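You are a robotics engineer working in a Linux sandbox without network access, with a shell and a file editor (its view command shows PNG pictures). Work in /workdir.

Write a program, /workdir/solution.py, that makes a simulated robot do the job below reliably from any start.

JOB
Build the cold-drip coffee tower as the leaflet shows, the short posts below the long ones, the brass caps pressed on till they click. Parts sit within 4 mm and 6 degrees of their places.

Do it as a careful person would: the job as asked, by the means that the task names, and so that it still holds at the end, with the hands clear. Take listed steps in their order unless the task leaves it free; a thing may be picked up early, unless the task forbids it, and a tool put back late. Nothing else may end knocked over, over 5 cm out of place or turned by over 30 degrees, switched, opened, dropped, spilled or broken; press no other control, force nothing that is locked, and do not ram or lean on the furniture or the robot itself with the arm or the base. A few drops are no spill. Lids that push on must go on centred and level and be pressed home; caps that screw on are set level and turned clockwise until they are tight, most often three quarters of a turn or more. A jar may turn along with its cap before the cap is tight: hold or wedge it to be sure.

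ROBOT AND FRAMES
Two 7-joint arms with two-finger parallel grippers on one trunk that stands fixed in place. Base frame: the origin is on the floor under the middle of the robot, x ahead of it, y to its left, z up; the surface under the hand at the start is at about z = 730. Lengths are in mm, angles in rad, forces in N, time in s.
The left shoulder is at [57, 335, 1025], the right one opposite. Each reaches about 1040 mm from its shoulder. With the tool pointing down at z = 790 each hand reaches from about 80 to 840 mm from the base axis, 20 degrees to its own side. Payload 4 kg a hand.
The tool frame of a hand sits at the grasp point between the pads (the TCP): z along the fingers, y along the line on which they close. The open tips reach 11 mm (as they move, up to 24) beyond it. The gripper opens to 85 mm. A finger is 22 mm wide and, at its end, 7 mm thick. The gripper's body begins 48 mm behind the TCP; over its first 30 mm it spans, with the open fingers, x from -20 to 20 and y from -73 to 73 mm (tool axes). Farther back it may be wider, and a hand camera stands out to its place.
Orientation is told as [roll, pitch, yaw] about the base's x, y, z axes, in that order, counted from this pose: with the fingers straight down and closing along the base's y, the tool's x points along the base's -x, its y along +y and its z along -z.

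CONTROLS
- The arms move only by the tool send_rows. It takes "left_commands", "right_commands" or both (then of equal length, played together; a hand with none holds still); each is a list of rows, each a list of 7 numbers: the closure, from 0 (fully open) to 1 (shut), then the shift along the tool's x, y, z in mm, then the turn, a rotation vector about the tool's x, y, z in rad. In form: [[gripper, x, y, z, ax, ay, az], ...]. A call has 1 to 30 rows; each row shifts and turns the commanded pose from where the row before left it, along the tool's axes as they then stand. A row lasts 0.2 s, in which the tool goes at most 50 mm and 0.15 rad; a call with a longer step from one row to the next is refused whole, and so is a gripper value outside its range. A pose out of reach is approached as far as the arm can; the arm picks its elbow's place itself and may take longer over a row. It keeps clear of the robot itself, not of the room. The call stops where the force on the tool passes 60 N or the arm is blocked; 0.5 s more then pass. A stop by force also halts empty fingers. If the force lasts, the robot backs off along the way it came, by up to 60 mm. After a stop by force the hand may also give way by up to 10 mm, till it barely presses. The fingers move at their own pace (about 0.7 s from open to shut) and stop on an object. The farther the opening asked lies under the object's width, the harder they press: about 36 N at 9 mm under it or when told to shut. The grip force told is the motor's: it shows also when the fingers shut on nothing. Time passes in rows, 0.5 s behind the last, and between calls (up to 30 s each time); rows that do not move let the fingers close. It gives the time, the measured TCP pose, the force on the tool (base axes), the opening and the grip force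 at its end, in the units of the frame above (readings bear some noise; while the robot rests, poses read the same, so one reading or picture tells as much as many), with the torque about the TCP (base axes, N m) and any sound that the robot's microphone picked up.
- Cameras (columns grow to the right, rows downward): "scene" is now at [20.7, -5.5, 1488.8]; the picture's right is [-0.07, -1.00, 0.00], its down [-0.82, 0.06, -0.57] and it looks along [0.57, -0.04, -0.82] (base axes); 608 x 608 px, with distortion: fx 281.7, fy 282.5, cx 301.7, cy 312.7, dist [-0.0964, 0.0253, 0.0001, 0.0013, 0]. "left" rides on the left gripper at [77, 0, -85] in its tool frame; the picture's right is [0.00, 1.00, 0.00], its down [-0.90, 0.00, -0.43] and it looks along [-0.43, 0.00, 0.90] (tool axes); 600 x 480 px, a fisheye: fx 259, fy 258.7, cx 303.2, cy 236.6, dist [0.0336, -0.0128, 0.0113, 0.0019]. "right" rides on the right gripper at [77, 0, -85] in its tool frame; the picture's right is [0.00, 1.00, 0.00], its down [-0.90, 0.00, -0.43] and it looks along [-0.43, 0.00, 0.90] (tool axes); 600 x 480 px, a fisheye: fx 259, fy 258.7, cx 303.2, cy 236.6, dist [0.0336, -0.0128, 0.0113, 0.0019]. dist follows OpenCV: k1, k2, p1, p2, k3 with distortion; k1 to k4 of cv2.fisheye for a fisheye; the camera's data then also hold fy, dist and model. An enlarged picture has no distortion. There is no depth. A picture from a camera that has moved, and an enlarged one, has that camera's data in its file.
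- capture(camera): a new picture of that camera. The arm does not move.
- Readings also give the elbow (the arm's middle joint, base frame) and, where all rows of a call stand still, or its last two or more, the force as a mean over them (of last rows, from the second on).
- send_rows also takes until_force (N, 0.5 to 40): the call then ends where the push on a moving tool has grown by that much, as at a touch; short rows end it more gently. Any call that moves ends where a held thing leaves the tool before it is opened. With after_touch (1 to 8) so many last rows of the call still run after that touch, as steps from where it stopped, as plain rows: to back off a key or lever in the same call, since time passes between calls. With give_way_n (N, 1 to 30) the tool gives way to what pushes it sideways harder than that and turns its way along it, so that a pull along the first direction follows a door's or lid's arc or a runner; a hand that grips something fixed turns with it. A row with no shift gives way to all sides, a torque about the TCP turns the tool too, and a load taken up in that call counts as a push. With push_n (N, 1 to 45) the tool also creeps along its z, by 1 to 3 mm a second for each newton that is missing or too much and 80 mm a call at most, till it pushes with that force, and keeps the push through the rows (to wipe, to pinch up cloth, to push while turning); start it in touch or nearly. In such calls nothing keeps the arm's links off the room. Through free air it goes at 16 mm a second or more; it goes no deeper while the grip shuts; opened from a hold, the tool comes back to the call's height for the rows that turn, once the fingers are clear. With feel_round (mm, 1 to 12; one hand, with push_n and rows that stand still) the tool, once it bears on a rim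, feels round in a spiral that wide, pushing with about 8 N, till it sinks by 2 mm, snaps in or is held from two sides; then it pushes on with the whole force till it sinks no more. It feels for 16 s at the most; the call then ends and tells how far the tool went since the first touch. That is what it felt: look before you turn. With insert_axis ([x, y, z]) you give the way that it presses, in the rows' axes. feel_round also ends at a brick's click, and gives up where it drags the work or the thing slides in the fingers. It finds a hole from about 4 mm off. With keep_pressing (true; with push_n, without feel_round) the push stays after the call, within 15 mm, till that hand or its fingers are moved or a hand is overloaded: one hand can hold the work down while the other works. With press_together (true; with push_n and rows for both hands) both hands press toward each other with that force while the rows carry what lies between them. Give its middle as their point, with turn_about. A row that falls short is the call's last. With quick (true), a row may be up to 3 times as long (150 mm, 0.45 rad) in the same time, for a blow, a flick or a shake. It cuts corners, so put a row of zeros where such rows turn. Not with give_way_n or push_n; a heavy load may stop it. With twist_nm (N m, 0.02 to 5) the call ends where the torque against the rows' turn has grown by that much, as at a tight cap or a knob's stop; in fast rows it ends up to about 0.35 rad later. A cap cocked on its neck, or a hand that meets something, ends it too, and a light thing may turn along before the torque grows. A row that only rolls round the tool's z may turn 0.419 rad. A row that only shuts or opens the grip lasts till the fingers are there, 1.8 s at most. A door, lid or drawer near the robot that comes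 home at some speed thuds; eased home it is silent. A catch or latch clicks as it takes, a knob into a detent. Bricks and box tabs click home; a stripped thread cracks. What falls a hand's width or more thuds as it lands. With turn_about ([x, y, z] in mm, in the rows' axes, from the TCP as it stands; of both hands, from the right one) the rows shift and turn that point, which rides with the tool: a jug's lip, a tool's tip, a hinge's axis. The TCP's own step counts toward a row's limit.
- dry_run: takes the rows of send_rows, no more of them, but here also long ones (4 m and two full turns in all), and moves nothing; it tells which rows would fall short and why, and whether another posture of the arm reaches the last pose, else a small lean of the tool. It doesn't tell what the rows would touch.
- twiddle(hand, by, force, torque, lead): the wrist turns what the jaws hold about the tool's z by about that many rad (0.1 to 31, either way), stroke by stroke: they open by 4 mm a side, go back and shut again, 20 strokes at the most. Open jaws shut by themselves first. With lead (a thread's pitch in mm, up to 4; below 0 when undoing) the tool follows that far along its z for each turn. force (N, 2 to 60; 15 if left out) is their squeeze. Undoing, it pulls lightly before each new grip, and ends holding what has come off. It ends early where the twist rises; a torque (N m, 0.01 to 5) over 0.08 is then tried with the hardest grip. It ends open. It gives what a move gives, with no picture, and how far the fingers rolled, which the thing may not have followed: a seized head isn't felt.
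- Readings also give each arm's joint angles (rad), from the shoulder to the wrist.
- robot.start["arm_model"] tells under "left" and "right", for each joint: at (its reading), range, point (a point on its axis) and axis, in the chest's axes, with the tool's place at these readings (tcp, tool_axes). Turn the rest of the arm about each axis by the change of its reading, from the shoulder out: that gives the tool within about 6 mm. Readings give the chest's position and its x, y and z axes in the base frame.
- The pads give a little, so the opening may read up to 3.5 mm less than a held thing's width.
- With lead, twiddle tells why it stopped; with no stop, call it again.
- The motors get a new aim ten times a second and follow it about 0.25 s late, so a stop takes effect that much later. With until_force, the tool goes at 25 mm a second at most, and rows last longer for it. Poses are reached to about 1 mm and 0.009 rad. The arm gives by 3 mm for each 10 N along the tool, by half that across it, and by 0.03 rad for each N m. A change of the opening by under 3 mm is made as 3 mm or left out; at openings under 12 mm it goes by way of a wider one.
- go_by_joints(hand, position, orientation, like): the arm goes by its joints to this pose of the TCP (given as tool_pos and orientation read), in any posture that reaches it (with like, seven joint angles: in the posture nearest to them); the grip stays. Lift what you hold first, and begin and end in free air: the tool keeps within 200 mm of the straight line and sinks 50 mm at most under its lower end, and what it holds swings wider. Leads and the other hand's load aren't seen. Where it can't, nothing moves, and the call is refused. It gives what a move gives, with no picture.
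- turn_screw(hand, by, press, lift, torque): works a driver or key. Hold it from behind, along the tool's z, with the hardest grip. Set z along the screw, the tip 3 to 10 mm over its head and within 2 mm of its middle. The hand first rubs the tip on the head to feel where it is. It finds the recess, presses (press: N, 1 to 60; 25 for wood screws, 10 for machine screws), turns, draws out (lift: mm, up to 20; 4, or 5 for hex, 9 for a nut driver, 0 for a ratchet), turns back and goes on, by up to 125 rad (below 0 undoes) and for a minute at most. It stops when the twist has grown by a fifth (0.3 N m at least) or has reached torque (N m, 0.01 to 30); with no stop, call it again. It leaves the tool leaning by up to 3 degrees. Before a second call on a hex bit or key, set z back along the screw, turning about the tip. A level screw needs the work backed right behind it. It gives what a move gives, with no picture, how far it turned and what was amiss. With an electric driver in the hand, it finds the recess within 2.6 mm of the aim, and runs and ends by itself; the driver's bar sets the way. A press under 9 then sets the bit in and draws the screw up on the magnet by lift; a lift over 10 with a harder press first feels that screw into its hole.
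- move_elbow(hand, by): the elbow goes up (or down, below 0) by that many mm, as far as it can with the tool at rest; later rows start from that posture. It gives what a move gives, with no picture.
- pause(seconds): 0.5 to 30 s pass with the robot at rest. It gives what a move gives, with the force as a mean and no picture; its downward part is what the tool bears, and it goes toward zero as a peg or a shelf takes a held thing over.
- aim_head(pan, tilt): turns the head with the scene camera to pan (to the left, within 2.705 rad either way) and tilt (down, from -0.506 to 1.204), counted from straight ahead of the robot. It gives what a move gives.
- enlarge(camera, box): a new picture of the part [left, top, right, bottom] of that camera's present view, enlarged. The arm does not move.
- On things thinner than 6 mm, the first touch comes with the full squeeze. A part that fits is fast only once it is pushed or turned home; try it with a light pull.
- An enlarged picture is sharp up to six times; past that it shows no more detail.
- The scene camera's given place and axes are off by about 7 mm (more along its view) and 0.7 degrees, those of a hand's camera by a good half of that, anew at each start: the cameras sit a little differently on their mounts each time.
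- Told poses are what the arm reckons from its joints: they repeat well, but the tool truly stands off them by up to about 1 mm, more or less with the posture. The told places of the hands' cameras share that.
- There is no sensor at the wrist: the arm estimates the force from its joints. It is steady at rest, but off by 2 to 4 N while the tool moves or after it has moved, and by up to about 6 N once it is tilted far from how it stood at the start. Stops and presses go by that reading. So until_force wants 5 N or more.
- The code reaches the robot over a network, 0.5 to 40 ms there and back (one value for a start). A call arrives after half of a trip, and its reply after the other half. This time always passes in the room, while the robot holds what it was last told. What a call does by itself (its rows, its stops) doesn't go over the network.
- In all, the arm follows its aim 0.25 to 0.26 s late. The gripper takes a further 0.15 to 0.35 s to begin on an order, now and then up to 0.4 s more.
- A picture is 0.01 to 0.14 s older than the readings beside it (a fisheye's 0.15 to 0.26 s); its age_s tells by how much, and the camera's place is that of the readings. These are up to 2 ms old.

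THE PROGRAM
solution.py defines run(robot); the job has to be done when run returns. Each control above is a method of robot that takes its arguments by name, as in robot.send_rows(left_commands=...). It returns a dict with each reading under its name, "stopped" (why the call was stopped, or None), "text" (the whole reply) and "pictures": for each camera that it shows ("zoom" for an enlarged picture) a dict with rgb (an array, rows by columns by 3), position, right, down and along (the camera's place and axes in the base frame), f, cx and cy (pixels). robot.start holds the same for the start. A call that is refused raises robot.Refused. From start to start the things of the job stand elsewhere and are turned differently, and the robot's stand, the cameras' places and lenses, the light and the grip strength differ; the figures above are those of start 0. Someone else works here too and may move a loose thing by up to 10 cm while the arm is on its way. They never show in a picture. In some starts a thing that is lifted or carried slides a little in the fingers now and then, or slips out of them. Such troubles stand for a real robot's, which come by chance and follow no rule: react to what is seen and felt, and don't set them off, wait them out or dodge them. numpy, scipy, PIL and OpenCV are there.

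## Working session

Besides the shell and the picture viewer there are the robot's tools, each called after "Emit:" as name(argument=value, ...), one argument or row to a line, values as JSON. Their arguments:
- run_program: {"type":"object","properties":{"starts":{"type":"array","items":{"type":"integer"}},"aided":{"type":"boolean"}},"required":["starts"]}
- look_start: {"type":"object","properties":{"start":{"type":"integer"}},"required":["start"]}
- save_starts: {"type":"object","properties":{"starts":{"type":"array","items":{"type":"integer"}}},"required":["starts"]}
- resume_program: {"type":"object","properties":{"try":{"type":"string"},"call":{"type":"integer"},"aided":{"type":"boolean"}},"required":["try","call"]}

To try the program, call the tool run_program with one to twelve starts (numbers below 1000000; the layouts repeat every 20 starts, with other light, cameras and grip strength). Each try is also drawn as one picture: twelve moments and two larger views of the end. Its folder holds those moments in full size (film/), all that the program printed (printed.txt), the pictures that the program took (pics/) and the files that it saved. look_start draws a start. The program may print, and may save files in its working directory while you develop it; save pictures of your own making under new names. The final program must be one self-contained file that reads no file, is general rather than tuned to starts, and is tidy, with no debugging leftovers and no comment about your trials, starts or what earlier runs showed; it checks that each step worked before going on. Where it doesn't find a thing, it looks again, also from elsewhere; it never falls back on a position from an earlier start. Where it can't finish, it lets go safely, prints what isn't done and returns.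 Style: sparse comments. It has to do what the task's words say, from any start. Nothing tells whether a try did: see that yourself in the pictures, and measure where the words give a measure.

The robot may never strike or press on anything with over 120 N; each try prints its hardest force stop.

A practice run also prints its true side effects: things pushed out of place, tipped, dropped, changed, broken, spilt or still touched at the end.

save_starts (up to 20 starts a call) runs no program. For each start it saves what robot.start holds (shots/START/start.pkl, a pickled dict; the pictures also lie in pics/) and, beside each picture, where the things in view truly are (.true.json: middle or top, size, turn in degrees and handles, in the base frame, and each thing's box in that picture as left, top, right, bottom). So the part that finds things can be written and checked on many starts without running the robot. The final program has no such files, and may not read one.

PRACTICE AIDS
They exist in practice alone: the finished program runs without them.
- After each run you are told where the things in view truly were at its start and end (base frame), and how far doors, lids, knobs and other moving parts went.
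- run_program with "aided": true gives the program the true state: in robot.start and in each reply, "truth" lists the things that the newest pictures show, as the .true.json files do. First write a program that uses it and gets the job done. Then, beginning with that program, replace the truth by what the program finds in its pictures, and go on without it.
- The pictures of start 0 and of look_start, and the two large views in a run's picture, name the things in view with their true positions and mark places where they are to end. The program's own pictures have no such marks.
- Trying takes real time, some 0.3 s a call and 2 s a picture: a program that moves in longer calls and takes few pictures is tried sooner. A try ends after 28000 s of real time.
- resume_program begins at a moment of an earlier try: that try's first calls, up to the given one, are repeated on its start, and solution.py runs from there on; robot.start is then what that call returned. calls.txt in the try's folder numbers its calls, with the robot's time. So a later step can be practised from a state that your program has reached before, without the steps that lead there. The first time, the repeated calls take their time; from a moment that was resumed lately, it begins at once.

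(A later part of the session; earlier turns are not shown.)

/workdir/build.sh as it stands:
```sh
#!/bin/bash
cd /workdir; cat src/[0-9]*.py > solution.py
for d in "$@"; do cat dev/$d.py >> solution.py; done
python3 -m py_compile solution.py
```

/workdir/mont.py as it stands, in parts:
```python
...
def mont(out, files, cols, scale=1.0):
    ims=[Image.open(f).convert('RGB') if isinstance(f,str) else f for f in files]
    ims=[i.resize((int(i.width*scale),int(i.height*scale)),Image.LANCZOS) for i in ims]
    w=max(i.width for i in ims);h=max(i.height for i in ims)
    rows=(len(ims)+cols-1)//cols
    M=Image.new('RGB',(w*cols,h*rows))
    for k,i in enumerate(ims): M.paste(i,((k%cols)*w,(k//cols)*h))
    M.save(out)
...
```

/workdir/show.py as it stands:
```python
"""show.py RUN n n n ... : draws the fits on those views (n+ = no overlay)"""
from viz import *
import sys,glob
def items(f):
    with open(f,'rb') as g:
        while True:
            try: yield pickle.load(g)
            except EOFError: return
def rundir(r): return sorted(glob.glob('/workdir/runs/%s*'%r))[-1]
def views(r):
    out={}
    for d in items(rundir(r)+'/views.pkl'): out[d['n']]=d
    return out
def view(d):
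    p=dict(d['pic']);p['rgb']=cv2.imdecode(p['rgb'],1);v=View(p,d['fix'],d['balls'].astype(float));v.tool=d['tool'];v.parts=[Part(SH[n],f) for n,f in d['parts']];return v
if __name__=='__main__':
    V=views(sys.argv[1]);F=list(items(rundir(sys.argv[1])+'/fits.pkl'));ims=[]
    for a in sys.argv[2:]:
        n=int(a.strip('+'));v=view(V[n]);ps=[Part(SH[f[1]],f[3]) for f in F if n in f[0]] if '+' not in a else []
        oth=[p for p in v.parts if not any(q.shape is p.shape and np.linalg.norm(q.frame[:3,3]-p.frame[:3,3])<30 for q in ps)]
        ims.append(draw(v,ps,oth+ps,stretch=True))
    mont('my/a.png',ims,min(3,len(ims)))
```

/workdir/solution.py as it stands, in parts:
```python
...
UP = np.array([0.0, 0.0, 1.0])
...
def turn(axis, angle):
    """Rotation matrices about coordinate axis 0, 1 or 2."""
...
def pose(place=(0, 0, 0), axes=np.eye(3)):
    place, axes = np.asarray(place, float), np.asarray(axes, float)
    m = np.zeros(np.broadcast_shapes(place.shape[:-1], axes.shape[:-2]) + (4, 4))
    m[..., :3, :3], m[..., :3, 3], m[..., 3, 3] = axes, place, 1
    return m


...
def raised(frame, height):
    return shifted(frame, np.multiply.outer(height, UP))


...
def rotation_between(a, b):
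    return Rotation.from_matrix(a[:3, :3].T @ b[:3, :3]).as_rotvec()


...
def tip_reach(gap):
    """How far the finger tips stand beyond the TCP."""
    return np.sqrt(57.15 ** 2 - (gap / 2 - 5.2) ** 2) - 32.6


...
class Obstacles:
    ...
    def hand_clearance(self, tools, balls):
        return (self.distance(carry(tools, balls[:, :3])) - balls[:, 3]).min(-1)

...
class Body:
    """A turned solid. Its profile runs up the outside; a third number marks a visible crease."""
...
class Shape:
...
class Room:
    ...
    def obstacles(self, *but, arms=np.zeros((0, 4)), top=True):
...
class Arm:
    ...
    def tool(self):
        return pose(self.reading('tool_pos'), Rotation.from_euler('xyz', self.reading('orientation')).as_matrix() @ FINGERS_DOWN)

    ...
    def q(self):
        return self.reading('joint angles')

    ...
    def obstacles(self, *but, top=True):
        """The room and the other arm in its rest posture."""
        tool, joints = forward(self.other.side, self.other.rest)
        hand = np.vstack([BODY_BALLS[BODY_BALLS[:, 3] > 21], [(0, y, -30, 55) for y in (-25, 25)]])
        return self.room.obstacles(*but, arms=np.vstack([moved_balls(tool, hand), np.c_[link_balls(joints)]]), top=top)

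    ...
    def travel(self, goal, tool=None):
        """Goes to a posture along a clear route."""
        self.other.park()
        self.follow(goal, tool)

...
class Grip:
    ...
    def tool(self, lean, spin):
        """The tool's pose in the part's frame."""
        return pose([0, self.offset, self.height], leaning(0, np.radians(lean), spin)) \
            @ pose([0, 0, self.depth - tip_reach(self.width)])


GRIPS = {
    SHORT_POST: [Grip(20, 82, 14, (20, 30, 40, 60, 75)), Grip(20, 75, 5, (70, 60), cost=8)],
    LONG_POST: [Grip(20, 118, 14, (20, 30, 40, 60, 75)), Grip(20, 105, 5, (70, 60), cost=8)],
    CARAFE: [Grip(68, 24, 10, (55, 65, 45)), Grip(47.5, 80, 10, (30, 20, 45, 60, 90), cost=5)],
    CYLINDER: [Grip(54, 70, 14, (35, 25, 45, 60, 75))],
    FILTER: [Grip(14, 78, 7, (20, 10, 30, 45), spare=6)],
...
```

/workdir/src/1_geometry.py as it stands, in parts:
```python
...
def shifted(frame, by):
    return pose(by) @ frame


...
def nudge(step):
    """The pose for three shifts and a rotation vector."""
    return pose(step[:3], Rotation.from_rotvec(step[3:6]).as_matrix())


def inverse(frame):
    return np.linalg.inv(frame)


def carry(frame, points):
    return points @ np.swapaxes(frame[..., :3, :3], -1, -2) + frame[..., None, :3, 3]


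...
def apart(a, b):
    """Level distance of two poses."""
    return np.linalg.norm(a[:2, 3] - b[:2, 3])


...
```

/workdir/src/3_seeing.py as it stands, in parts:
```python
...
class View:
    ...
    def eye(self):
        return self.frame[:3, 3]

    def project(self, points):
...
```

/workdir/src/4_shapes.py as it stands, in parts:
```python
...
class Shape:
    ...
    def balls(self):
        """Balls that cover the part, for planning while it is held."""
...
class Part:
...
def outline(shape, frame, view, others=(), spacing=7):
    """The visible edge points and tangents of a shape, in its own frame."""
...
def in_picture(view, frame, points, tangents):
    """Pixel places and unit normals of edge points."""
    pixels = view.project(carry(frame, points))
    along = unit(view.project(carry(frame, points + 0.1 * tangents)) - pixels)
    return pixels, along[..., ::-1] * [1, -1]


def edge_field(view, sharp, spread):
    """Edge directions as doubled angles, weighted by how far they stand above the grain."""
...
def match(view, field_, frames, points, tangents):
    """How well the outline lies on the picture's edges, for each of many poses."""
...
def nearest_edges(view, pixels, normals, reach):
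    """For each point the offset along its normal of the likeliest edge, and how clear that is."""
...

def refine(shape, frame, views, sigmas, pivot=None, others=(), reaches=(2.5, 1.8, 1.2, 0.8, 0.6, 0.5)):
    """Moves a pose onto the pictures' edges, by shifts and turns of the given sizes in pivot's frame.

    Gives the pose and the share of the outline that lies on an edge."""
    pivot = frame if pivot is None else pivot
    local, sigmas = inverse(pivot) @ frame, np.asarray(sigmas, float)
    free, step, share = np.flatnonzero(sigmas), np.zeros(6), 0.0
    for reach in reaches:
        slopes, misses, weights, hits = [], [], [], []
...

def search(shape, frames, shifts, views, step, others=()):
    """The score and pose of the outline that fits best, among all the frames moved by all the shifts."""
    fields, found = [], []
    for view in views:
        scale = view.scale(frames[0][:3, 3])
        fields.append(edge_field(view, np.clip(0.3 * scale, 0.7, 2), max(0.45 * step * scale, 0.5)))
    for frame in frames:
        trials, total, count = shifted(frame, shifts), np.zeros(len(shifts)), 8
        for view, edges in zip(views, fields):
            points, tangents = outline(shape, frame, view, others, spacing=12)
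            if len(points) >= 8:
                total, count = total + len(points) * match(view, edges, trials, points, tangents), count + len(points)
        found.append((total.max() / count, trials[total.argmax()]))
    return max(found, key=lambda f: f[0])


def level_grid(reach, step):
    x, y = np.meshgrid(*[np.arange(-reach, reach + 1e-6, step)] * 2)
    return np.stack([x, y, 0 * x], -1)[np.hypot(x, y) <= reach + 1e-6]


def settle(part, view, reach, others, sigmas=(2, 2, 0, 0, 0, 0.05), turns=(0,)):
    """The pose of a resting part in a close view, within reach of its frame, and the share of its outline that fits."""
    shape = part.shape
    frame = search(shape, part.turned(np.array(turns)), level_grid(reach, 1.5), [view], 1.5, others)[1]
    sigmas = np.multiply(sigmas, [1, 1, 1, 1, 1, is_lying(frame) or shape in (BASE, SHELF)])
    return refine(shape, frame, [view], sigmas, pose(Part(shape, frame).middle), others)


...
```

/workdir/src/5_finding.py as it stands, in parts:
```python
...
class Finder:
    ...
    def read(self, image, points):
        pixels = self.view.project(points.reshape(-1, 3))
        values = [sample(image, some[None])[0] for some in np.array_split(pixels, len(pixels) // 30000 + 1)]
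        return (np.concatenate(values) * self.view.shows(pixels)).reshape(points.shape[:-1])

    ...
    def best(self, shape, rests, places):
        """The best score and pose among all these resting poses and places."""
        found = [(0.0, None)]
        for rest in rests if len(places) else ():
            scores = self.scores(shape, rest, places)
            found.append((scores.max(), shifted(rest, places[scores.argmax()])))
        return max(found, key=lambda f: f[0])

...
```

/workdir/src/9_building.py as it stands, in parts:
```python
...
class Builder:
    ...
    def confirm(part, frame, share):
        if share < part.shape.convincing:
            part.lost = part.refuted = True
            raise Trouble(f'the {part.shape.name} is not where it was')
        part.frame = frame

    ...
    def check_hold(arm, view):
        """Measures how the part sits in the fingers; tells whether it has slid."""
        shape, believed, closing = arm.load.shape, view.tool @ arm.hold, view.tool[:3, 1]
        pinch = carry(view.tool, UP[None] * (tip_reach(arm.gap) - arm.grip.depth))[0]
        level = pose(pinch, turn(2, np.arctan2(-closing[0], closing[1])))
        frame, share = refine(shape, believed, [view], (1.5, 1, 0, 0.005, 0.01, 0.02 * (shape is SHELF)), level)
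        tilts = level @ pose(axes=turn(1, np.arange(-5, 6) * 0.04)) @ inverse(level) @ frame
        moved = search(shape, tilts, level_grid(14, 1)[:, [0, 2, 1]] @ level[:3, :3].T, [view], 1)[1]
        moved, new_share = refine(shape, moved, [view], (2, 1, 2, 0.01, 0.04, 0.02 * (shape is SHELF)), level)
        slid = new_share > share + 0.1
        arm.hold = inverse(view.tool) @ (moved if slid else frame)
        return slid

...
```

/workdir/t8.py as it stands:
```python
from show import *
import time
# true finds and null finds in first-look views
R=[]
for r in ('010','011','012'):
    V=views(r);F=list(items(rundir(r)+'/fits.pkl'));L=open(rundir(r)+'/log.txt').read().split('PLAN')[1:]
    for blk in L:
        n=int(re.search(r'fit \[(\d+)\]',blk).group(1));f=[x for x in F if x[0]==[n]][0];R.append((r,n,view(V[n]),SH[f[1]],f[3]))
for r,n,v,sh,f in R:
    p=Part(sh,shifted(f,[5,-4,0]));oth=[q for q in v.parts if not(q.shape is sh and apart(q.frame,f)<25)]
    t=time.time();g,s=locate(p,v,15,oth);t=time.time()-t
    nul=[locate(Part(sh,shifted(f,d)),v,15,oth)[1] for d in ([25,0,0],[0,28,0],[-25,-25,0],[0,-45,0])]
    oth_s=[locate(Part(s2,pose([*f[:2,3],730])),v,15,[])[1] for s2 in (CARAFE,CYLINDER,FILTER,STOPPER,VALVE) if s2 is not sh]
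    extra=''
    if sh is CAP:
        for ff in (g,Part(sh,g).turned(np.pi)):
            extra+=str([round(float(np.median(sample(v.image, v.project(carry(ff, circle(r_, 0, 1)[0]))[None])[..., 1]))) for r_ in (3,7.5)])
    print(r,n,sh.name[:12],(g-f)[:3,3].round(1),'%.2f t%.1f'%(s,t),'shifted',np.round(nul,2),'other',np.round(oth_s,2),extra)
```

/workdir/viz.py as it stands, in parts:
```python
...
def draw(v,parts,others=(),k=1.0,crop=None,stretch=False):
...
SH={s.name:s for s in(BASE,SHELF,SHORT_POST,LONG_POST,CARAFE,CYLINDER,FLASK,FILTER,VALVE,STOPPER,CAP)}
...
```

```bash
cd /workdir && python3 - <<'E'
def sub(path, a, b):
    s=open(path).read(); assert s.count(a)>=1, (path,a); open(path,'w').write(s.replace(a,b,1))
p='src/4_shapes.py'
s=open(p).read()
a=s.index('def refine(');b=s.index('def search(')
s=s[:a]+'''def refine(shape, frame, view, sigmas, pivot=None, others=()):
    """Moves a pose onto the picture's edges, by shifts and turns of the given sizes in pivot's frame.

    Gives the pose and how well its outline fits: near 0 where there is nothing, 1 at best."""
    pivot = frame if pivot is None else pivot
    local, sigmas = inverse(pivot) @ frame, np.asarray(sigmas, float)
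    free, step = np.flatnonzero(sigmas), np.zeros(6)
    for reach in (2.5, 1.8, 1.2, 0.8, 0.6, 0.5):
        points, tangents = outline(shape, frame, view, others)
        if len(points) < 8:
            return frame, 0.0
        pixels, normals = in_picture(view, frame, points, tangents)
        scale = view.scale(carry(frame, points).mean(0))
        misses, clear = nearest_edges(view, pixels, normals, max(reach * scale, 1.5))
        trials = np.array([pivot @ nudge(step + 0.01 * sigmas * np.eye(6)[k]) @ local for k in free])
        slopes = ((view.project(carry(trials, points)) - pixels) * normals).sum(-1).T / 0.01
        change, slack = np.zeros(len(free)), max(0.4 * reach * scale, 0.5)
        for _ in range(6):
            weights = clear / (1 + 0.15 * scale) ** 2 / (1 + ((misses - slopes @ change) / slack) ** 2)
            change = np.linalg.solve(slopes.T * weights @ slopes + np.eye(len(free)),
                                     slopes.T * weights @ misses - step[free] / sigmas[free])
        step[free] += change * sigmas[free]
        frame = pivot @ nudge(step) @ local
    return frame, match(view, edge_field(view, np.clip(0.25 * scale, 0.7, 2.5), 0.5), frame[None], points, tangents)[0]


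def search(shape, frames, shifts, view, step, others=()):
    """The pose whose outline fits best, among all the frames moved by all the shifts."""
    scale = view.scale(frames[0][:3, 3])
    edges, found = edge_field(view, np.clip(0.3 * scale, 0.7, 2), max(0.45 * step * scale, 0.5)), [(-1, frames[0])]
    for frame in frames:
        points, tangents = outline(shape, frame, view, others, spacing=12)
        if len(points) >= 8:
            trials = shifted(frame, shifts)
            scores = match(view, edges, trials, points, tangents) * len(points) / (len(points) + 8)
            found.append((scores.max(), trials[scores.argmax()]))
    return max(found, key=lambda f: f[0])[1]


'''+s[s.index('def level_grid('):]
open(p,'w').write(s)
import re,glob
for p in glob.glob('src/*.py'):
    s=open(p).read()
    s=re.sub(r'(search\(.*)\[(view|finder\.view)\](.*\))\[1\]',r'\1\2\3',s)
    s=re.sub(r'(refine\(.*)\[view\]',r'\1view',s)
    s=s.replace('new_share','new_fit').replace('and the share of its outline that fits','and how well it fits')
    s=re.sub(r'\bshare\b(?! of a material)','fit',s)
    open(p,'w').write(s)
E
grep -n 'search(\|refine(\|\bfit\b' src/[4589]*.py | cut -c1-170; ./build.sh; python3 t8.py
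```

```text
src/4_shapes.py:76:        """The fit of the outline that has to fit in a close view."""
src/4_shapes.py:233:def refine(shape, frame, view, sigmas, pivot=None, others=()):
src/4_shapes.py:259:def search(shape, frames, shifts, view, step, others=()):
src/4_shapes.py:280:    frame = search(shape, part.turned(np.array(turns)), level_grid(reach, 1.5), view, 1.5, others)
src/4_shapes.py:282:    return refine(shape, frame, view, sigmas, pose(Part(shape, frame).middle), others)
src/4_shapes.py:294:    frame, fit = settle(part, view, reach, others, sigmas, np.arange(0, 2 * np.pi, 0.16) if is_lying(part.frame) else (0,))
src/4_shapes.py:299:        facing, averted = sorted([(frame, fit), other_way], key=lambda fit: fit[0][:3, 2] @ (view.eye - frame[:3, 3]))
src/4_shapes.py:301:    return frame, fit
src/5_finding.py:180:        fit = wood - 0.3 * self.read(self.maps['pale'], carry(frames, top * [1, 1.4, 1])).mean(1)
src/5_finding.py:181:        return frames[np.convolve(np.tile(fit, 3), np.ones(7), 'same')[len(fit):2 * len(fit)].argmax()]
src/5_finding.py:274:            frame = search(shape, frame @ spun(np.arange(0, THIRD, 0.04)), level_grid(3, 1.5), finder.view, 1.5, finder.found)
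src/8_surveying.py:39:        fit = np.flatnonzero((cost < 12) & (obstacles.hand_clearance(tools, arm.balls()) > clearance))
src/8_surveying.py:40:        if len(fit):
src/8_surveying.py:41:            arm.travel(q[fit[0], 0])
src/8_surveying.py:42:        return len(fit) > 0
src/8_surveying.py:54:                    frame, fit = (settle if known else locate)(part, view, 12 if known else 40, room.standing(part),
src/8_surveying.py:56:                    if fit > 0.4:
src/8_surveying.py:75:            seen, fit = settle(Part(part.shape, first_frames[part]), view, 3, [], (3, 3, 0, 0, 0, 0.05))
src/8_surveying.py:76:            if fit > 0.4:
src/8_surveying.py:116:                    frame, fit = locate(base, arm.look(surround(base, 35)), 30, self.room.standing(base))
src/8_surveying.py:117:                    if fit > 0.5:
src/9_building.py:38:            frame, fit = locate(part, arm.look(surround(part, 25)), 15, self.room.standing(part))
src/9_building.py:39:            self.confirm(part, frame, fit)
src/9_building.py:46:    def confirm(part, frame, fit):
src/9_building.py:47:        if fit < part.shape.convincing:
src/9_building.py:81:        frame, fit = refine(shape, believed, view, (1.5, 1, 0, 0.005, 0.01, 0.02 * (shape is SHELF)), level)
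src/9_building.py:83:        moved = search(shape, tilts, level_grid(14, 1)[:, [0, 2, 1]] @ level[:3, :3].T, view, 1)
src/9_building.py:84:        moved, new_fit = refine(shape, moved, view, (2, 1, 2, 0.01, 0.04, 0.02 * (shape is SHELF)), level)
src/9_building.py:85:        slid = new_fit > fit + 0.1
src/9_building.py:97:                frame = search(taker.shape, [taker.frame], level_grid(5, 1), view, 1, others)
src/9_building.py:98:                frame, fit = refine(taker.shape, frame, view, (1, 1, 0, 0, 0, 0.01 * (taker.shape is BASE)), others=others)
src/9_building.py:99:                missed |= fit < 0.4
src/9_building.py:100:                if fit >= 0.4:
src/9_building.py:151:        frame, fit = refine(part.shape, part.frame, view, (1, 1, 0, 0, 0, 0.01 * (part.shape is SHELF)), others=others)
src/9_building.py:152:        self.confirm(part, frame, 1.5 * fit)
010 60 glass carafe [0.  0.2 0. ] 0.54 t0.1 shifted [0.15 0.08 0.03 0.06] other [0.33 0.28 0.33 0.4 ] 
010 88 short post [0. 0. 0.] 0.61 t0.1 shifted [0.32 0.37 0.12 0.1 ] other [0.16 0.08 0.16 0.19 0.14] 
011 87 short post [-0. -0.  0.] 0.76 t0.2 shifted [ 0.23  0.1   0.06 -0.01] other [0.11 0.11 0.33 0.27 0.21] 
011 115 short post [-0. -0.  0.] 0.76 t0.2 shifted [0.25 0.09 0.05 0.23] other [0.09 0.09 0.27 0.22 0.2 ] 
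011 143 short post [-0. -0.  0.] 0.74 t0.2 shifted [ 0.03 -0.06  0.05  0.35] other [0.12 0.14 0.32 0.23 0.26] 
011 171 round shelf [0.1 0.  0. ] 0.91 t0.5 shifted [0.21 0.13 0.12 0.17] other [0.08 0.11 0.1  0.28 0.07] 
011 199 glass cylind [-0.5 -0.3  0. ] 0.59 t0.1 shifted [0.12 0.06 0.08 0.1 ] other [0.24 0.29 0.42 0.28] 
011 227 coffee filte [-0.1  0.1  0. ] 0.86 t0.1 shifted [0.16 0.04 0.12 0.07] other [0.03 0.17 0.31 0.21] 
011 256 long post [-0.  0.  0.] 0.76 t0.2 shifted [0.29 0.22 0.17 0.05] other [0.15 0.11 0.27 0.23 0.33] 
011 284 long post [-0.  0.  0.] 0.77 t0.2 shifted [ 0.26  0.19  0.3  -0.04] other [0.12 0.1  0.24 0.29 0.33] 
011 312 long post [0. 0. 0.] 0.77 t0.1 shifted [0.21 0.12 0.04 0.11] other [0.14 0.1  0.31 0.24 0.41] 
011 341 round shelf [0. 0. 0.] 0.91 t0.5 shifted [0.18 0.13 0.06 0.07] other [0.1  0.08 0.12 0.21 0.3 ] 
012 369 brass cap [-21.3   4.1   0. ] 0.89 t0.5 shifted [0.3  0.25 0.17 0.05] other [0.1  0.13 0.16 0.11 0.05] [84, 179][216, 228]
012 402 brass cap [-0.1  0.4  0. ] 0.89 t0.5 shifted [0.13 0.19 0.24 0.3 ] other [0.15 0.11 0.21 0.19 0.11] [216, 209][170, 172]
012 437 brass cap [0.4 0.1 0. ] 0.94 t0.5 shifted [0.45 0.12 0.15 0.14] other [ 0.13  0.11  0.24  0.13 -0.02] [180, 167][157, 135]
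012 471 drip valve [0. 0. 0.] 0.95 t0.1 shifted [0.29 0.1  0.08 0.05] other [0.38 0.32 0.48 0.51] 
```

```bash
cd /workdir && python3 - <<'E'
def sub(path, a, b):
    s=open(path).read(); assert s.count(a)>=1, (path,a); open(path,'w').write(s.replace(a,b,1))
sub('src/4_shapes.py','''"""The fit of the outline that has to fit in a close view."""
        return 0.4 if self.material == 'glass' else 0.5''','''"""The fit in a close view above which the part is taken to be there."""
        return {'glass': 0.25, 'pale': 0.4}.get(self.material, 0.5)''')
sub('src/4_shapes.py','key=lambda fit: fit[0][:3, 2] @ (view.eye - frame[:3, 3])','key=lambda f: f[0][:3, 2] @ (view.eye - frame[:3, 3])')
sub('src/8_surveying.py','''        fit = np.flatnonzero((cost < 12) & (obstacles.hand_clearance(tools, arm.balls()) > clearance))
        if len(fit):
            arm.travel(q[fit[0], 0])
        return len(fit) > 0''','''        usable = (cost < 12) & (obstacles.hand_clearance(tools, arm.balls()) > clearance)
        if usable.any():
            arm.travel(q[usable.argmax(), 0])
        return usable.any()''')
sub('src/9_building.py','''                missed |= fit < 0.4
                if fit >= 0.4:
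''','''                if fit < 0.6 * taker.shape.convincing:
                    missed = True
                else:
''')
sub('src/9_building.py','self.confirm(part, frame, 1.5 * fit)','self.confirm(part, frame, 2 * fit)')
E
./build.sh; cat > t9.py <<'E'
from show import *
import solution as S, types
fits=[]
_r=S.refine
def rr(*a,**k):
    o=_r(*a,**k);fits.append(o[1]);return o
S.refine=rr
for r in ('010','011','012'):
    V=views(r);ns=sorted(V)
    for i,n in enumerate(ns):
        d=V[n]
        if not d['load'] or n in (379,383,387,393) and r=='012' or (r=='011' and 110<n<165 or 280<n<335 and r=='011'): continue
        v=view(d);sh=SH[d['load']];out=''
        grip=[g for g in GRIPS[sh] if abs(g.width-d['gap'])<4][0]
        pinch=carry(v.tool,UP[None]*(tip_reach(d['gap'])-grip.depth))[0]
        for dz,rot in ((0,0),(2,0),(6,0),(0,.05),(4,-.12)):
            f0=v.tool@d['hold'];P=pose(pinch,v.tool[:3,:3]);f=raised(P@pose(axes=turn(1,rot))@inverse(P)@f0,dz)
            arm=types.SimpleNamespace(load=Part(sh,None),hold=inverse(v.tool)@f,gap=d['gap'],grip=grip)
            fits.clear();slid=Builder.check_hold(arm,v);e=(v.tool@arm.hold-f0)[:3,3]
            out+=' | %s %.2f %.2f xy%.1f z%4.1f r%.1f'%('S' if slid else '-',*fits,np.hypot(*e[:2]),e[2],np.degrees(np.linalg.norm(rotation_between(f0,v.tool@arm.hold))))
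        print(n,sh.name[-6:],out)
E
time python3 t9.py
```

```text
70 carafe  | S 0.49 0.60 xy1.3 z 1.8 r1.6 | - 0.59 0.60 xy1.2 z 2.0 r1.6 | S 0.40 0.60 xy1.3 z 1.6 r1.6 | S 0.47 0.60 xy1.3 z 1.8 r1.6 | S 0.34 0.60 xy1.3 z 1.8 r1.6
74 carafe  | S 0.50 0.63 xy6.0 z13.1 r5.8 | - 0.63 0.63 xy1.0 z 2.0 r1.5 | S 0.38 0.63 xy6.0 z13.1 r5.8 | S 0.46 0.62 xy9.6 z 7.5 r8.9 | S 0.46 0.62 xy9.6 z 7.5 r8.9
77 carafe  | - 0.59 0.66 xy0.7 z 0.0 r1.1 | - 0.65 0.65 xy0.5 z 2.0 r0.6 | S 0.40 0.65 xy8.3 z 7.5 r8.0 | S 0.55 0.65 xy8.3 z 7.4 r8.1 | - 0.60 0.65 xy8.7 z 4.7 r7.6
98 t post  | - 0.55 0.57 xy0.1 z 0.0 r0.2 | - 0.50 0.57 xy1.9 z 2.0 r0.6 | S 0.29 0.57 xy0.1 z-0.9 r4.0 | - 0.61 0.61 xy0.7 z 0.0 r2.3 | S 0.27 0.57 xy0.1 z-0.9 r4.0
102 t post  | - 0.83 0.83 xy0.1 z-0.0 r0.7 | S 0.69 0.83 xy0.2 z-0.1 r1.9 | S 0.49 0.81 xy0.7 z-0.5 r0.6 | - 0.82 0.83 xy0.5 z-0.0 r2.3 | S 0.51 0.83 xy0.2 z-0.1 r1.9
105 t post  | - 0.76 0.76 xy1.0 z-0.0 r0.2 | S 0.62 0.76 xy0.5 z-0.0 r0.8 | S 0.47 0.76 xy0.4 z-0.0 r0.8 | - 0.75 0.76 xy0.6 z-0.0 r2.0 | S 0.55 0.76 xy0.3 z-0.0 r1.2
97 t post  | - 0.62 0.61 xy0.0 z 0.0 r0.0 | - 0.60 0.61 xy0.2 z 2.0 r0.5 | S 0.41 0.61 xy0.0 z-0.1 r0.0 | - 0.62 0.61 xy0.1 z-0.0 r0.0 | - 0.47 0.50 xy4.1 z 4.2 r3.5
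101 t post  | - 0.72 0.72 xy0.1 z-0.0 r0.0 | - 0.67 0.72 xy0.3 z 2.0 r0.3 | S 0.54 0.72 xy0.1 z-0.2 r0.1 | S 0.62 0.72 xy0.1 z-0.2 r0.1 | S 0.56 0.72 xy0.1 z-0.1 r0.1
105 t post  | - 0.72 0.72 xy0.1 z 0.0 r0.0 | - 0.67 0.72 xy0.3 z 2.0 r0.3 | S 0.55 0.72 xy0.1 z-0.3 r0.1 | S 0.59 0.72 xy0.1 z-0.4 r0.1 | S 0.55 0.72 xy0.1 z-0.2 r0.1
181  shelf  | - 0.94 0.93 xy0.1 z 0.0 r0.1 | - 0.89 0.94 xy0.5 z 1.4 r0.8 | S 0.31 0.94 xy0.1 z 0.4 r0.5 | - 0.91 0.94 xy0.3 z 0.0 r1.1 | S 0.41 0.93 xy0.1 z 0.4 r0.5
185  shelf  | - 0.85 0.86 xy0.1 z 0.0 r0.0 | - 0.81 0.87 xy0.6 z 1.4 r0.8 | S 0.20 0.86 xy0.1 z 0.4 r0.4 | - 0.80 0.86 xy0.4 z 0.0 r1.3 | S 0.34 0.87 xy0.1 z 0.3 r0.3
189  shelf  | - 0.85 0.85 xy0.0 z 0.0 r0.1 | - 0.81 0.86 xy0.7 z 1.4 r0.7 | S 0.23 0.84 xy0.1 z 0.3 r0.5 | - 0.81 0.85 xy0.4 z 0.0 r1.1 | S 0.36 0.85 xy0.0 z 0.3 r0.3
209 linder  | - 0.76 0.83 xy0.3 z-0.0 r0.2 | S 0.49 0.83 xy0.1 z-0.9 r0.3 | S 0.43 0.83 xy0.1 z-0.9 r0.3 | - 0.76 0.83 xy0.4 z-0.0 r0.3 | S 0.37 0.83 xy0.1 z-0.9 r0.3
213 linder  | - 0.81 0.90 xy0.3 z-0.0 r0.0 | S 0.65 0.90 xy0.2 z-1.1 r0.3 | S 0.55 0.90 xy0.2 z-1.1 r0.3 | - 0.82 0.90 xy0.4 z-0.0 r0.2 | S 0.44 0.90 xy0.2 z-1.1 r0.3
217 linder  | - 0.87 0.93 xy0.3 z-0.0 r0.4 | S 0.66 0.93 xy0.2 z-1.0 r0.5 | S 0.53 0.93 xy0.2 z-1.0 r0.5 | - 0.87 0.93 xy0.5 z-0.0 r0.6 | S 0.49 0.93 xy0.2 z-1.0 r0.5
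237 filter  | S 0.57 0.68 xy0.3 z 9.6 r1.8 | - 0.56 0.63 xy0.1 z 2.0 r0.3 | - 0.62 0.66 xy0.2 z 6.0 r1.1 | - 0.62 0.64 xy2.7 z 0.0 r2.0 | S 0.18 0.54 xy0.2 z-0.2 r0.2
241 filter  | - 0.56 0.55 xy0.8 z 0.0 r0.5 | - 0.57 0.45 xy0.7 z 2.0 r0.4 | - 0.57 0.35 xy0.3 z 6.0 r0.7 | - 0.61 0.18 xy2.8 z 0.0 r2.1 | S 0.35 0.63 xy7.7 z-4.7 r5.7
245 filter  | - 0.52 0.58 xy0.2 z 0.0 r0.1 | - 0.51 0.57 xy0.2 z 2.0 r0.3 | S 0.54 0.69 xy0.3 z10.8 r11.5 | - 0.66 0.59 xy2.6 z 0.0 r2.0 | S 0.38 0.50 xy2.0 z-4.3 r2.1
266 g post  | - 0.72 0.72 xy0.1 z-0.0 r0.0 | - 0.67 0.72 xy0.1 z 2.0 r0.3 | S 0.60 0.72 xy0.1 z-0.3 r0.1 | S 0.61 0.72 xy0.2 z-0.5 r0.1 | S 0.61 0.72 xy0.2 z-0.5 r0.2
270 g post  | - 0.75 0.75 xy0.2 z 0.0 r0.1 | - 0.71 0.75 xy0.2 z 2.0 r0.3 | S 0.61 0.75 xy0.2 z 0.1 r0.1 | - 0.65 0.75 xy0.1 z 0.0 r0.5 | S 0.62 0.75 xy0.2 z-0.0 r0.1
274 g post  | - 0.74 0.73 xy0.1 z 0.0 r0.0 | - 0.70 0.74 xy0.0 z 2.0 r0.3 | S 0.62 0.74 xy0.1 z-0.1 r0.0 | S 0.59 0.74 xy0.0 z-0.3 r0.0 | S 0.59 0.74 xy0.1 z-0.2 r0.0
351  shelf  | - 0.91 0.91 xy0.1 z-0.0 r0.1 | S 0.75 0.91 xy0.1 z-0.1 r0.1 | S 0.23 0.91 xy0.1 z-0.2 r0.1 | - 0.90 0.91 xy0.1 z-0.1 r0.6 | S 0.49 0.91 xy0.1 z-0.2 r0.1
355  shelf  | - 0.88 0.88 xy0.0 z 0.0 r0.0 | S 0.72 0.88 xy0.0 z-0.0 r0.1 | S 0.16 0.88 xy0.0 z-0.1 r0.1 | - 0.87 0.88 xy0.1 z-0.0 r0.5 | S 0.46 0.88 xy0.0 z-0.1 r0.1
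359  shelf  | - 0.85 0.86 xy0.1 z-0.0 r0.3 | S 0.73 0.86 xy0.1 z-0.1 r0.3 | S 0.23 0.85 xy0.1 z-0.2 r0.3 | - 0.85 0.86 xy0.2 z-0.1 r1.2 | S 0.46 0.86 xy0.1 z-0.2 r0.3
412 ss cap  | - 0.89 0.83 xy0.6 z-0.2 r0.6 | - 0.90 0.92 xy2.1 z 1.2 r2.8 | S -0.06 0.83 xy5.4 z-2.2 r5.1 | - 0.89 0.85 xy0.7 z-0.4 r1.3 | S 0.49 0.90 xy0.5 z 0.3 r2.1
416 ss cap  | - 0.94 0.96 xy0.1 z 0.0 r0.7 | - 0.94 0.96 xy1.0 z 2.0 r2.0 | S 0.43 0.96 xy2.7 z 6.5 r7.6 | - 0.92 0.96 xy0.1 z 0.0 r1.6 | S 0.44 0.95 xy1.3 z 3.2 r4.4
420 ss cap  | - 0.85 0.89 xy0.1 z 0.0 r0.6 | - 0.84 0.89 xy1.1 z 2.0 r2.2 | S -0.08 0.89 xy2.1 z 4.9 r5.9 | - 0.86 0.89 xy0.0 z 0.0 r1.4 | S 0.36 0.79 xy2.7 z-7.5 r9.0
426 ss cap  | S 0.61 0.93 xy2.3 z-2.4 r11.1 | - 0.94 0.95 xy0.9 z 2.0 r2.2 | - 0.91 0.94 xy1.3 z 6.0 r1.3 | S 0.49 0.94 xy0.8 z 1.6 r4.0 | - 0.89 0.94 xy1.2 z 4.0 r4.7
447 ss cap  | - 0.84 0.84 xy0.5 z-0.1 r0.3 | - 0.76 0.83 xy2.1 z 1.4 r2.5 | S 0.01 0.83 xy1.4 z-0.5 r0.9 | - 0.82 0.81 xy0.5 z-0.3 r1.2 | S 0.46 0.82 xy0.5 z 0.3 r1.8
452 ss cap  | - 0.97 0.96 xy0.1 z 0.0 r0.8 | - 0.95 0.94 xy1.1 z 2.0 r1.6 | S 0.33 0.97 xy0.5 z-0.9 r0.3 | - 0.97 0.96 xy0.2 z 0.0 r2.0 | S 0.49 0.95 xy2.8 z-6.9 r11.0
456 ss cap  | - 0.90 0.90 xy0.2 z 0.0 r1.0 | - 0.84 0.91 xy1.3 z 2.0 r2.5 | S -0.07 0.89 xy2.5 z-6.2 r8.8 | - 0.92 0.91 xy0.0 z 0.0 r2.0 | S 0.36 0.89 xy2.7 z-7.0 r10.7
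462 ss cap  | - 0.66 0.63 xy1.0 z-0.0 r0.9 | - 0.92 0.97 xy0.4 z 2.0 r1.6 | S 0.87 0.98 xy0.4 z 1.0 r7.2 | - 0.64 0.49 xy1.2 z 0.1 r2.3 | - 0.90 0.98 xy2.5 z 3.9 r4.9
481  valve  | - 0.89 0.89 xy1.1 z-0.0 r1.2 | - 0.86 0.86 xy1.6 z 2.1 r1.8 | S 0.44 0.89 xy0.5 z 0.6 r0.6 | - 0.88 0.89 xy0.8 z 0.0 r1.0 | S 0.36 0.86 xy3.6 z-1.6 r3.8
485  valve  | - 0.94 0.91 xy0.3 z-0.0 r0.5 | - 0.92 0.91 xy2.1 z 2.1 r2.3 | S 0.33 0.90 xy1.7 z-1.2 r1.6 | - 0.88 0.91 xy1.7 z 0.1 r2.7 | S 0.54 0.90 xy2.0 z-1.3 r2.1
489  valve  | - 0.88 0.85 xy0.8 z-0.0 r0.9 | - 0.87 0.85 xy1.8 z 2.1 r2.0 | S 0.40 0.84 xy2.3 z-1.1 r2.4 | - 0.81 0.85 xy1.1 z 0.1 r2.0 | S 0.50 0.84 xy2.7 z-1.2 r3.0
real	0m53.262s
user	0m51.730s
sys	0m2.165s
```

```bash
cd /workdir && cat > show2.py <<'E'
"""show2.py RUN:n ... : last fit on that view, cropped"""
from show import *
ims=[];C={}
for a in sys.argv[1:]:
    r,n=a.split(':');n=int(n)
    if r not in C: C[r]=views(r),list(items(rundir(r)+'/fits.pkl'))
    V,F=C[r];v=view(V[n]);f=[f for f in F if n in f[0]][0];p=Part(SH[f[1]],f[3])
    ims.append(draw(v,[p],[q for q in v.parts if not(q.shape is p.shape and apart(q.frame,p.frame)<30)],stretch=True,crop=600))
mont('my/a.png',ims,3)
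E
python3 show2.py 010:60 010:70 011:209 011:227 011:237 011:97
```

```text
(no output)
```

View /workdir/my/a.png

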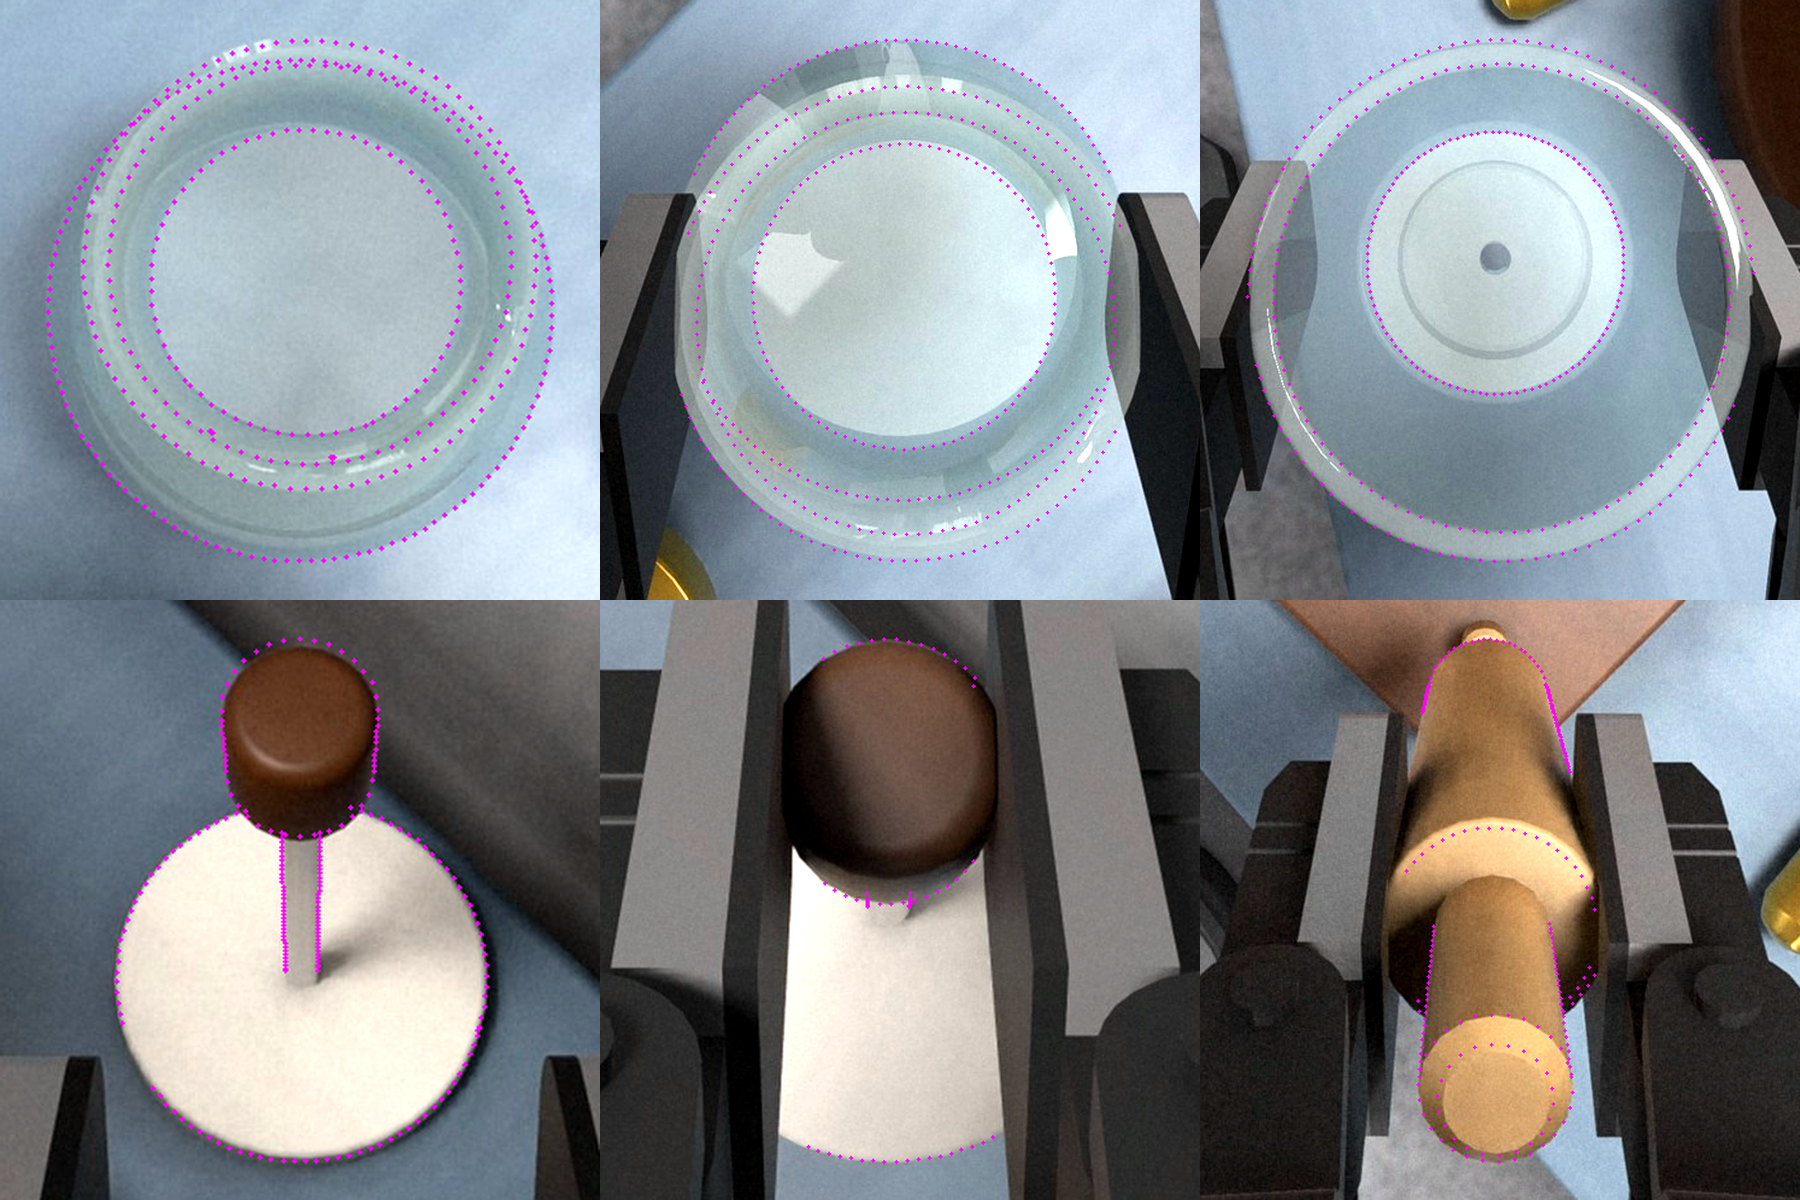

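```bash
cd /workdir && cat > prof.py <<'E'
from show import *
import solution as S
def B(name,mat,prof,hull): return Shape(name,mat,[Body(prof)],hull)
M={
'glass carafe':(dict(R=34,h1=33,rn=20.5,h2=66,h3=78,rl=23.7,H=86,t=2.6,tn=2.5),lambda R,h1,rn,h2,h3,rl,H,t,tn:
  [(0,0),(R-1.5,0),(R,1.5),(R,h1),(rn,h2),(rn,h3),(rl,H,1),(rl-t,H,1),(rn-tn,h3),(rn-tn,h2),(R-2.5,h1),(R-2.5,3),(0,3)]),
'glass cylinder':(dict(R=27,ri=24.3,H=90,f=17),lambda R,ri,H,f:[(0,0),(18.7,0),(18.7,12),(R,12),(R,H,1),(ri,H,1),(ri,f,1),(0,f)]),
'coffee filter':(dict(R=23,t=4,r=2,k=70,rk=7,H=85,c=1.7,c2=1.7),lambda R,t,r,k,rk,H,c,c2:[(0,0),(R,0),(R,t-.5),(R-.5,t),(r,t),(r,k),(rk,k),(rk,H-c),(rk-c2,H),(0,H)]),
'short post':(dict(R=10,c=.5,rs=9.5,L=100,rp=5,T=128,cp=1.4,rt=3.5),lambda R,c,rs,L,rp,T,cp,rt:[(0,0),(R-1,0),(R,1),(R,L-c),(rs,L,1),(rp,L),(rp,T-cp,1),(rt,T,1),(0,T)]),
'drip valve':(dict(R=26,H=48,c=1.2,ri=15.6,f=32),lambda R,H,c,ri,f:[(0,0),(2,0),(4.5,8),(4.5,20),(17.5,20),(19,21.5),(19,f),(R,f),(R,H-c),(R-c,H),(ri,H,1),(ri,35),(0,35)]),
'water flask':(dict(R=36,h0=34,h1=70,rn=21.5,h2=95,H=110,ri=19),lambda R,h0,h1,rn,h2,H,ri:[(0,0),(15,0),(15,12),(23,12),(R,h0),(R,h1),(rn,h2),(rn,H,1),(ri,H,1),(ri,h2),(R-2.5,h1),(R-2.5,h0),(21,15),(0,15)]),
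'flask stopper':(dict(R=25,h0=7,h1=15,c=1.2,rk=7,H=30,ck=2),lambda R,h0,h1,c,rk,H,ck:[(0,0),(17.5,0),(18.5,1),(18.5,h0),(R,h0),(R,h1-c),(R-c,h1),(rk,h1,1),(rk,H-ck),(rk-ck,H),(0,H)]),
}
def tune(name,data):
    P,mk=M[name];P=dict(P);sh0=SH[name]
    def ev(P):
        sh=B(name,sh0.material,mk(**P),sh0.hull);o=[]
        for v,f,oth in data:
            g,s=refine(sh,f,v,(1,1,0,0.003,0.003,0),pose(Part(sh,f).middle),oth)
            p,t=outline(sh,g,v,oth);px,nn=in_picture(v,g,p,t);sc=v.scale(carry(g,p).mean(0));m,c=nearest_edges(v,px,nn,max(.9*sc,2))
            o.append((s+.5*np.mean(c*np.exp(-(m/sc/.25)**2)),s))
        return np.mean(o,0)
    best=ev(P);print(name,best)
    for st in (1.2,.5,.25):
        for k in P:
            for sg in (1,-1):
                while True:
                    Q=dict(P);Q[k]=round(P[k]+sg*st*(1 if P[k]>12 and k[0] not in 'Rr' else .5),2)
                    if Q[k]<=0: break
                    e=ev(Q)
                    if e[0]>best[0]+.002: P,best=Q,e
                    else: break
    print('  ',best,P,flush=True)
def gather(spec):
    out=[]
    for r,ns in spec:
        V=views(r);F=list(items(rundir(r)+'/fits.pkl'))
        for n in ns:
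            v=view(V[n]);f=[f for f in F if n in f[0]][0];sh=SH[f[1]]
            out.append((v,f[3],[q for q in v.parts if np.linalg.norm(q.middle-Part(sh,f[3]).middle)<120 and not(q.shape is sh and apart(q.frame,f[3])<30)]))
    return out
if __name__=='__main__':
    J={'glass carafe':[('010',(60,63,67,70,74))],'glass cylinder':[('011',(199,202,209,213))],'coffee filter':[('011',(227,230,237,241))],
       'short post':[('011',(87,90,97,101,118)),('010',(88,102))],'drip valve':[('012',(471,474,478,481))]}
    for k in sys.argv[1:]:
        k=[j for j in J if k in j][0];tune(k,gather(J[k]))
E
(OMP_NUM_THREADS=1 python3 prof.py carafe valve > my/p1.txt &  OMP_NUM_THREADS=1 python3 prof.py cylinder filter post > my/p2.txt; wait); cat my/p1.txt my/p2.txt
```

```text
glass carafe [0.68469742 0.48498775]
   [0.92168618 0.615812  ] {'R': 34.6, 'h1': 32.3, 'rn': 20.5, 'h2': 67.2, 'h3': 78, 'rl': 24.3, 'H': 85.3, 't': 2.6, 'tn': 2.5}
drip valve [1.29427171 0.91386518]
   [1.35910539 0.91482289] {'R': 26, 'H': 48.95, 'c': 1.43, 'ri': 15.47, 'f': 32}
glass cylinder [0.9602734 0.7239969]
   [1.18263628 0.82783344] {'R': 26.77, 'ri': 24.3, 'H': 89.25, 'f': 14.85}
coffee filter [1.10933229 0.71495151]
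   [1.15375383 0.74456423] {'R': 23, 't': 4.6, 'r': 2, 'k': 70, 'rk': 6.88, 'H': 85.25, 'c': 1.7, 'c2': 1.7}
short post [1.18812347 0.81501284]
   [1.25147043 0.84045484] {'R': 10, 'c': 0.5, 'rs': 9.85, 'L': 99.75, 'rp': 5, 'T': 128, 'cp': 1.65, 'rt': 3.38}
```

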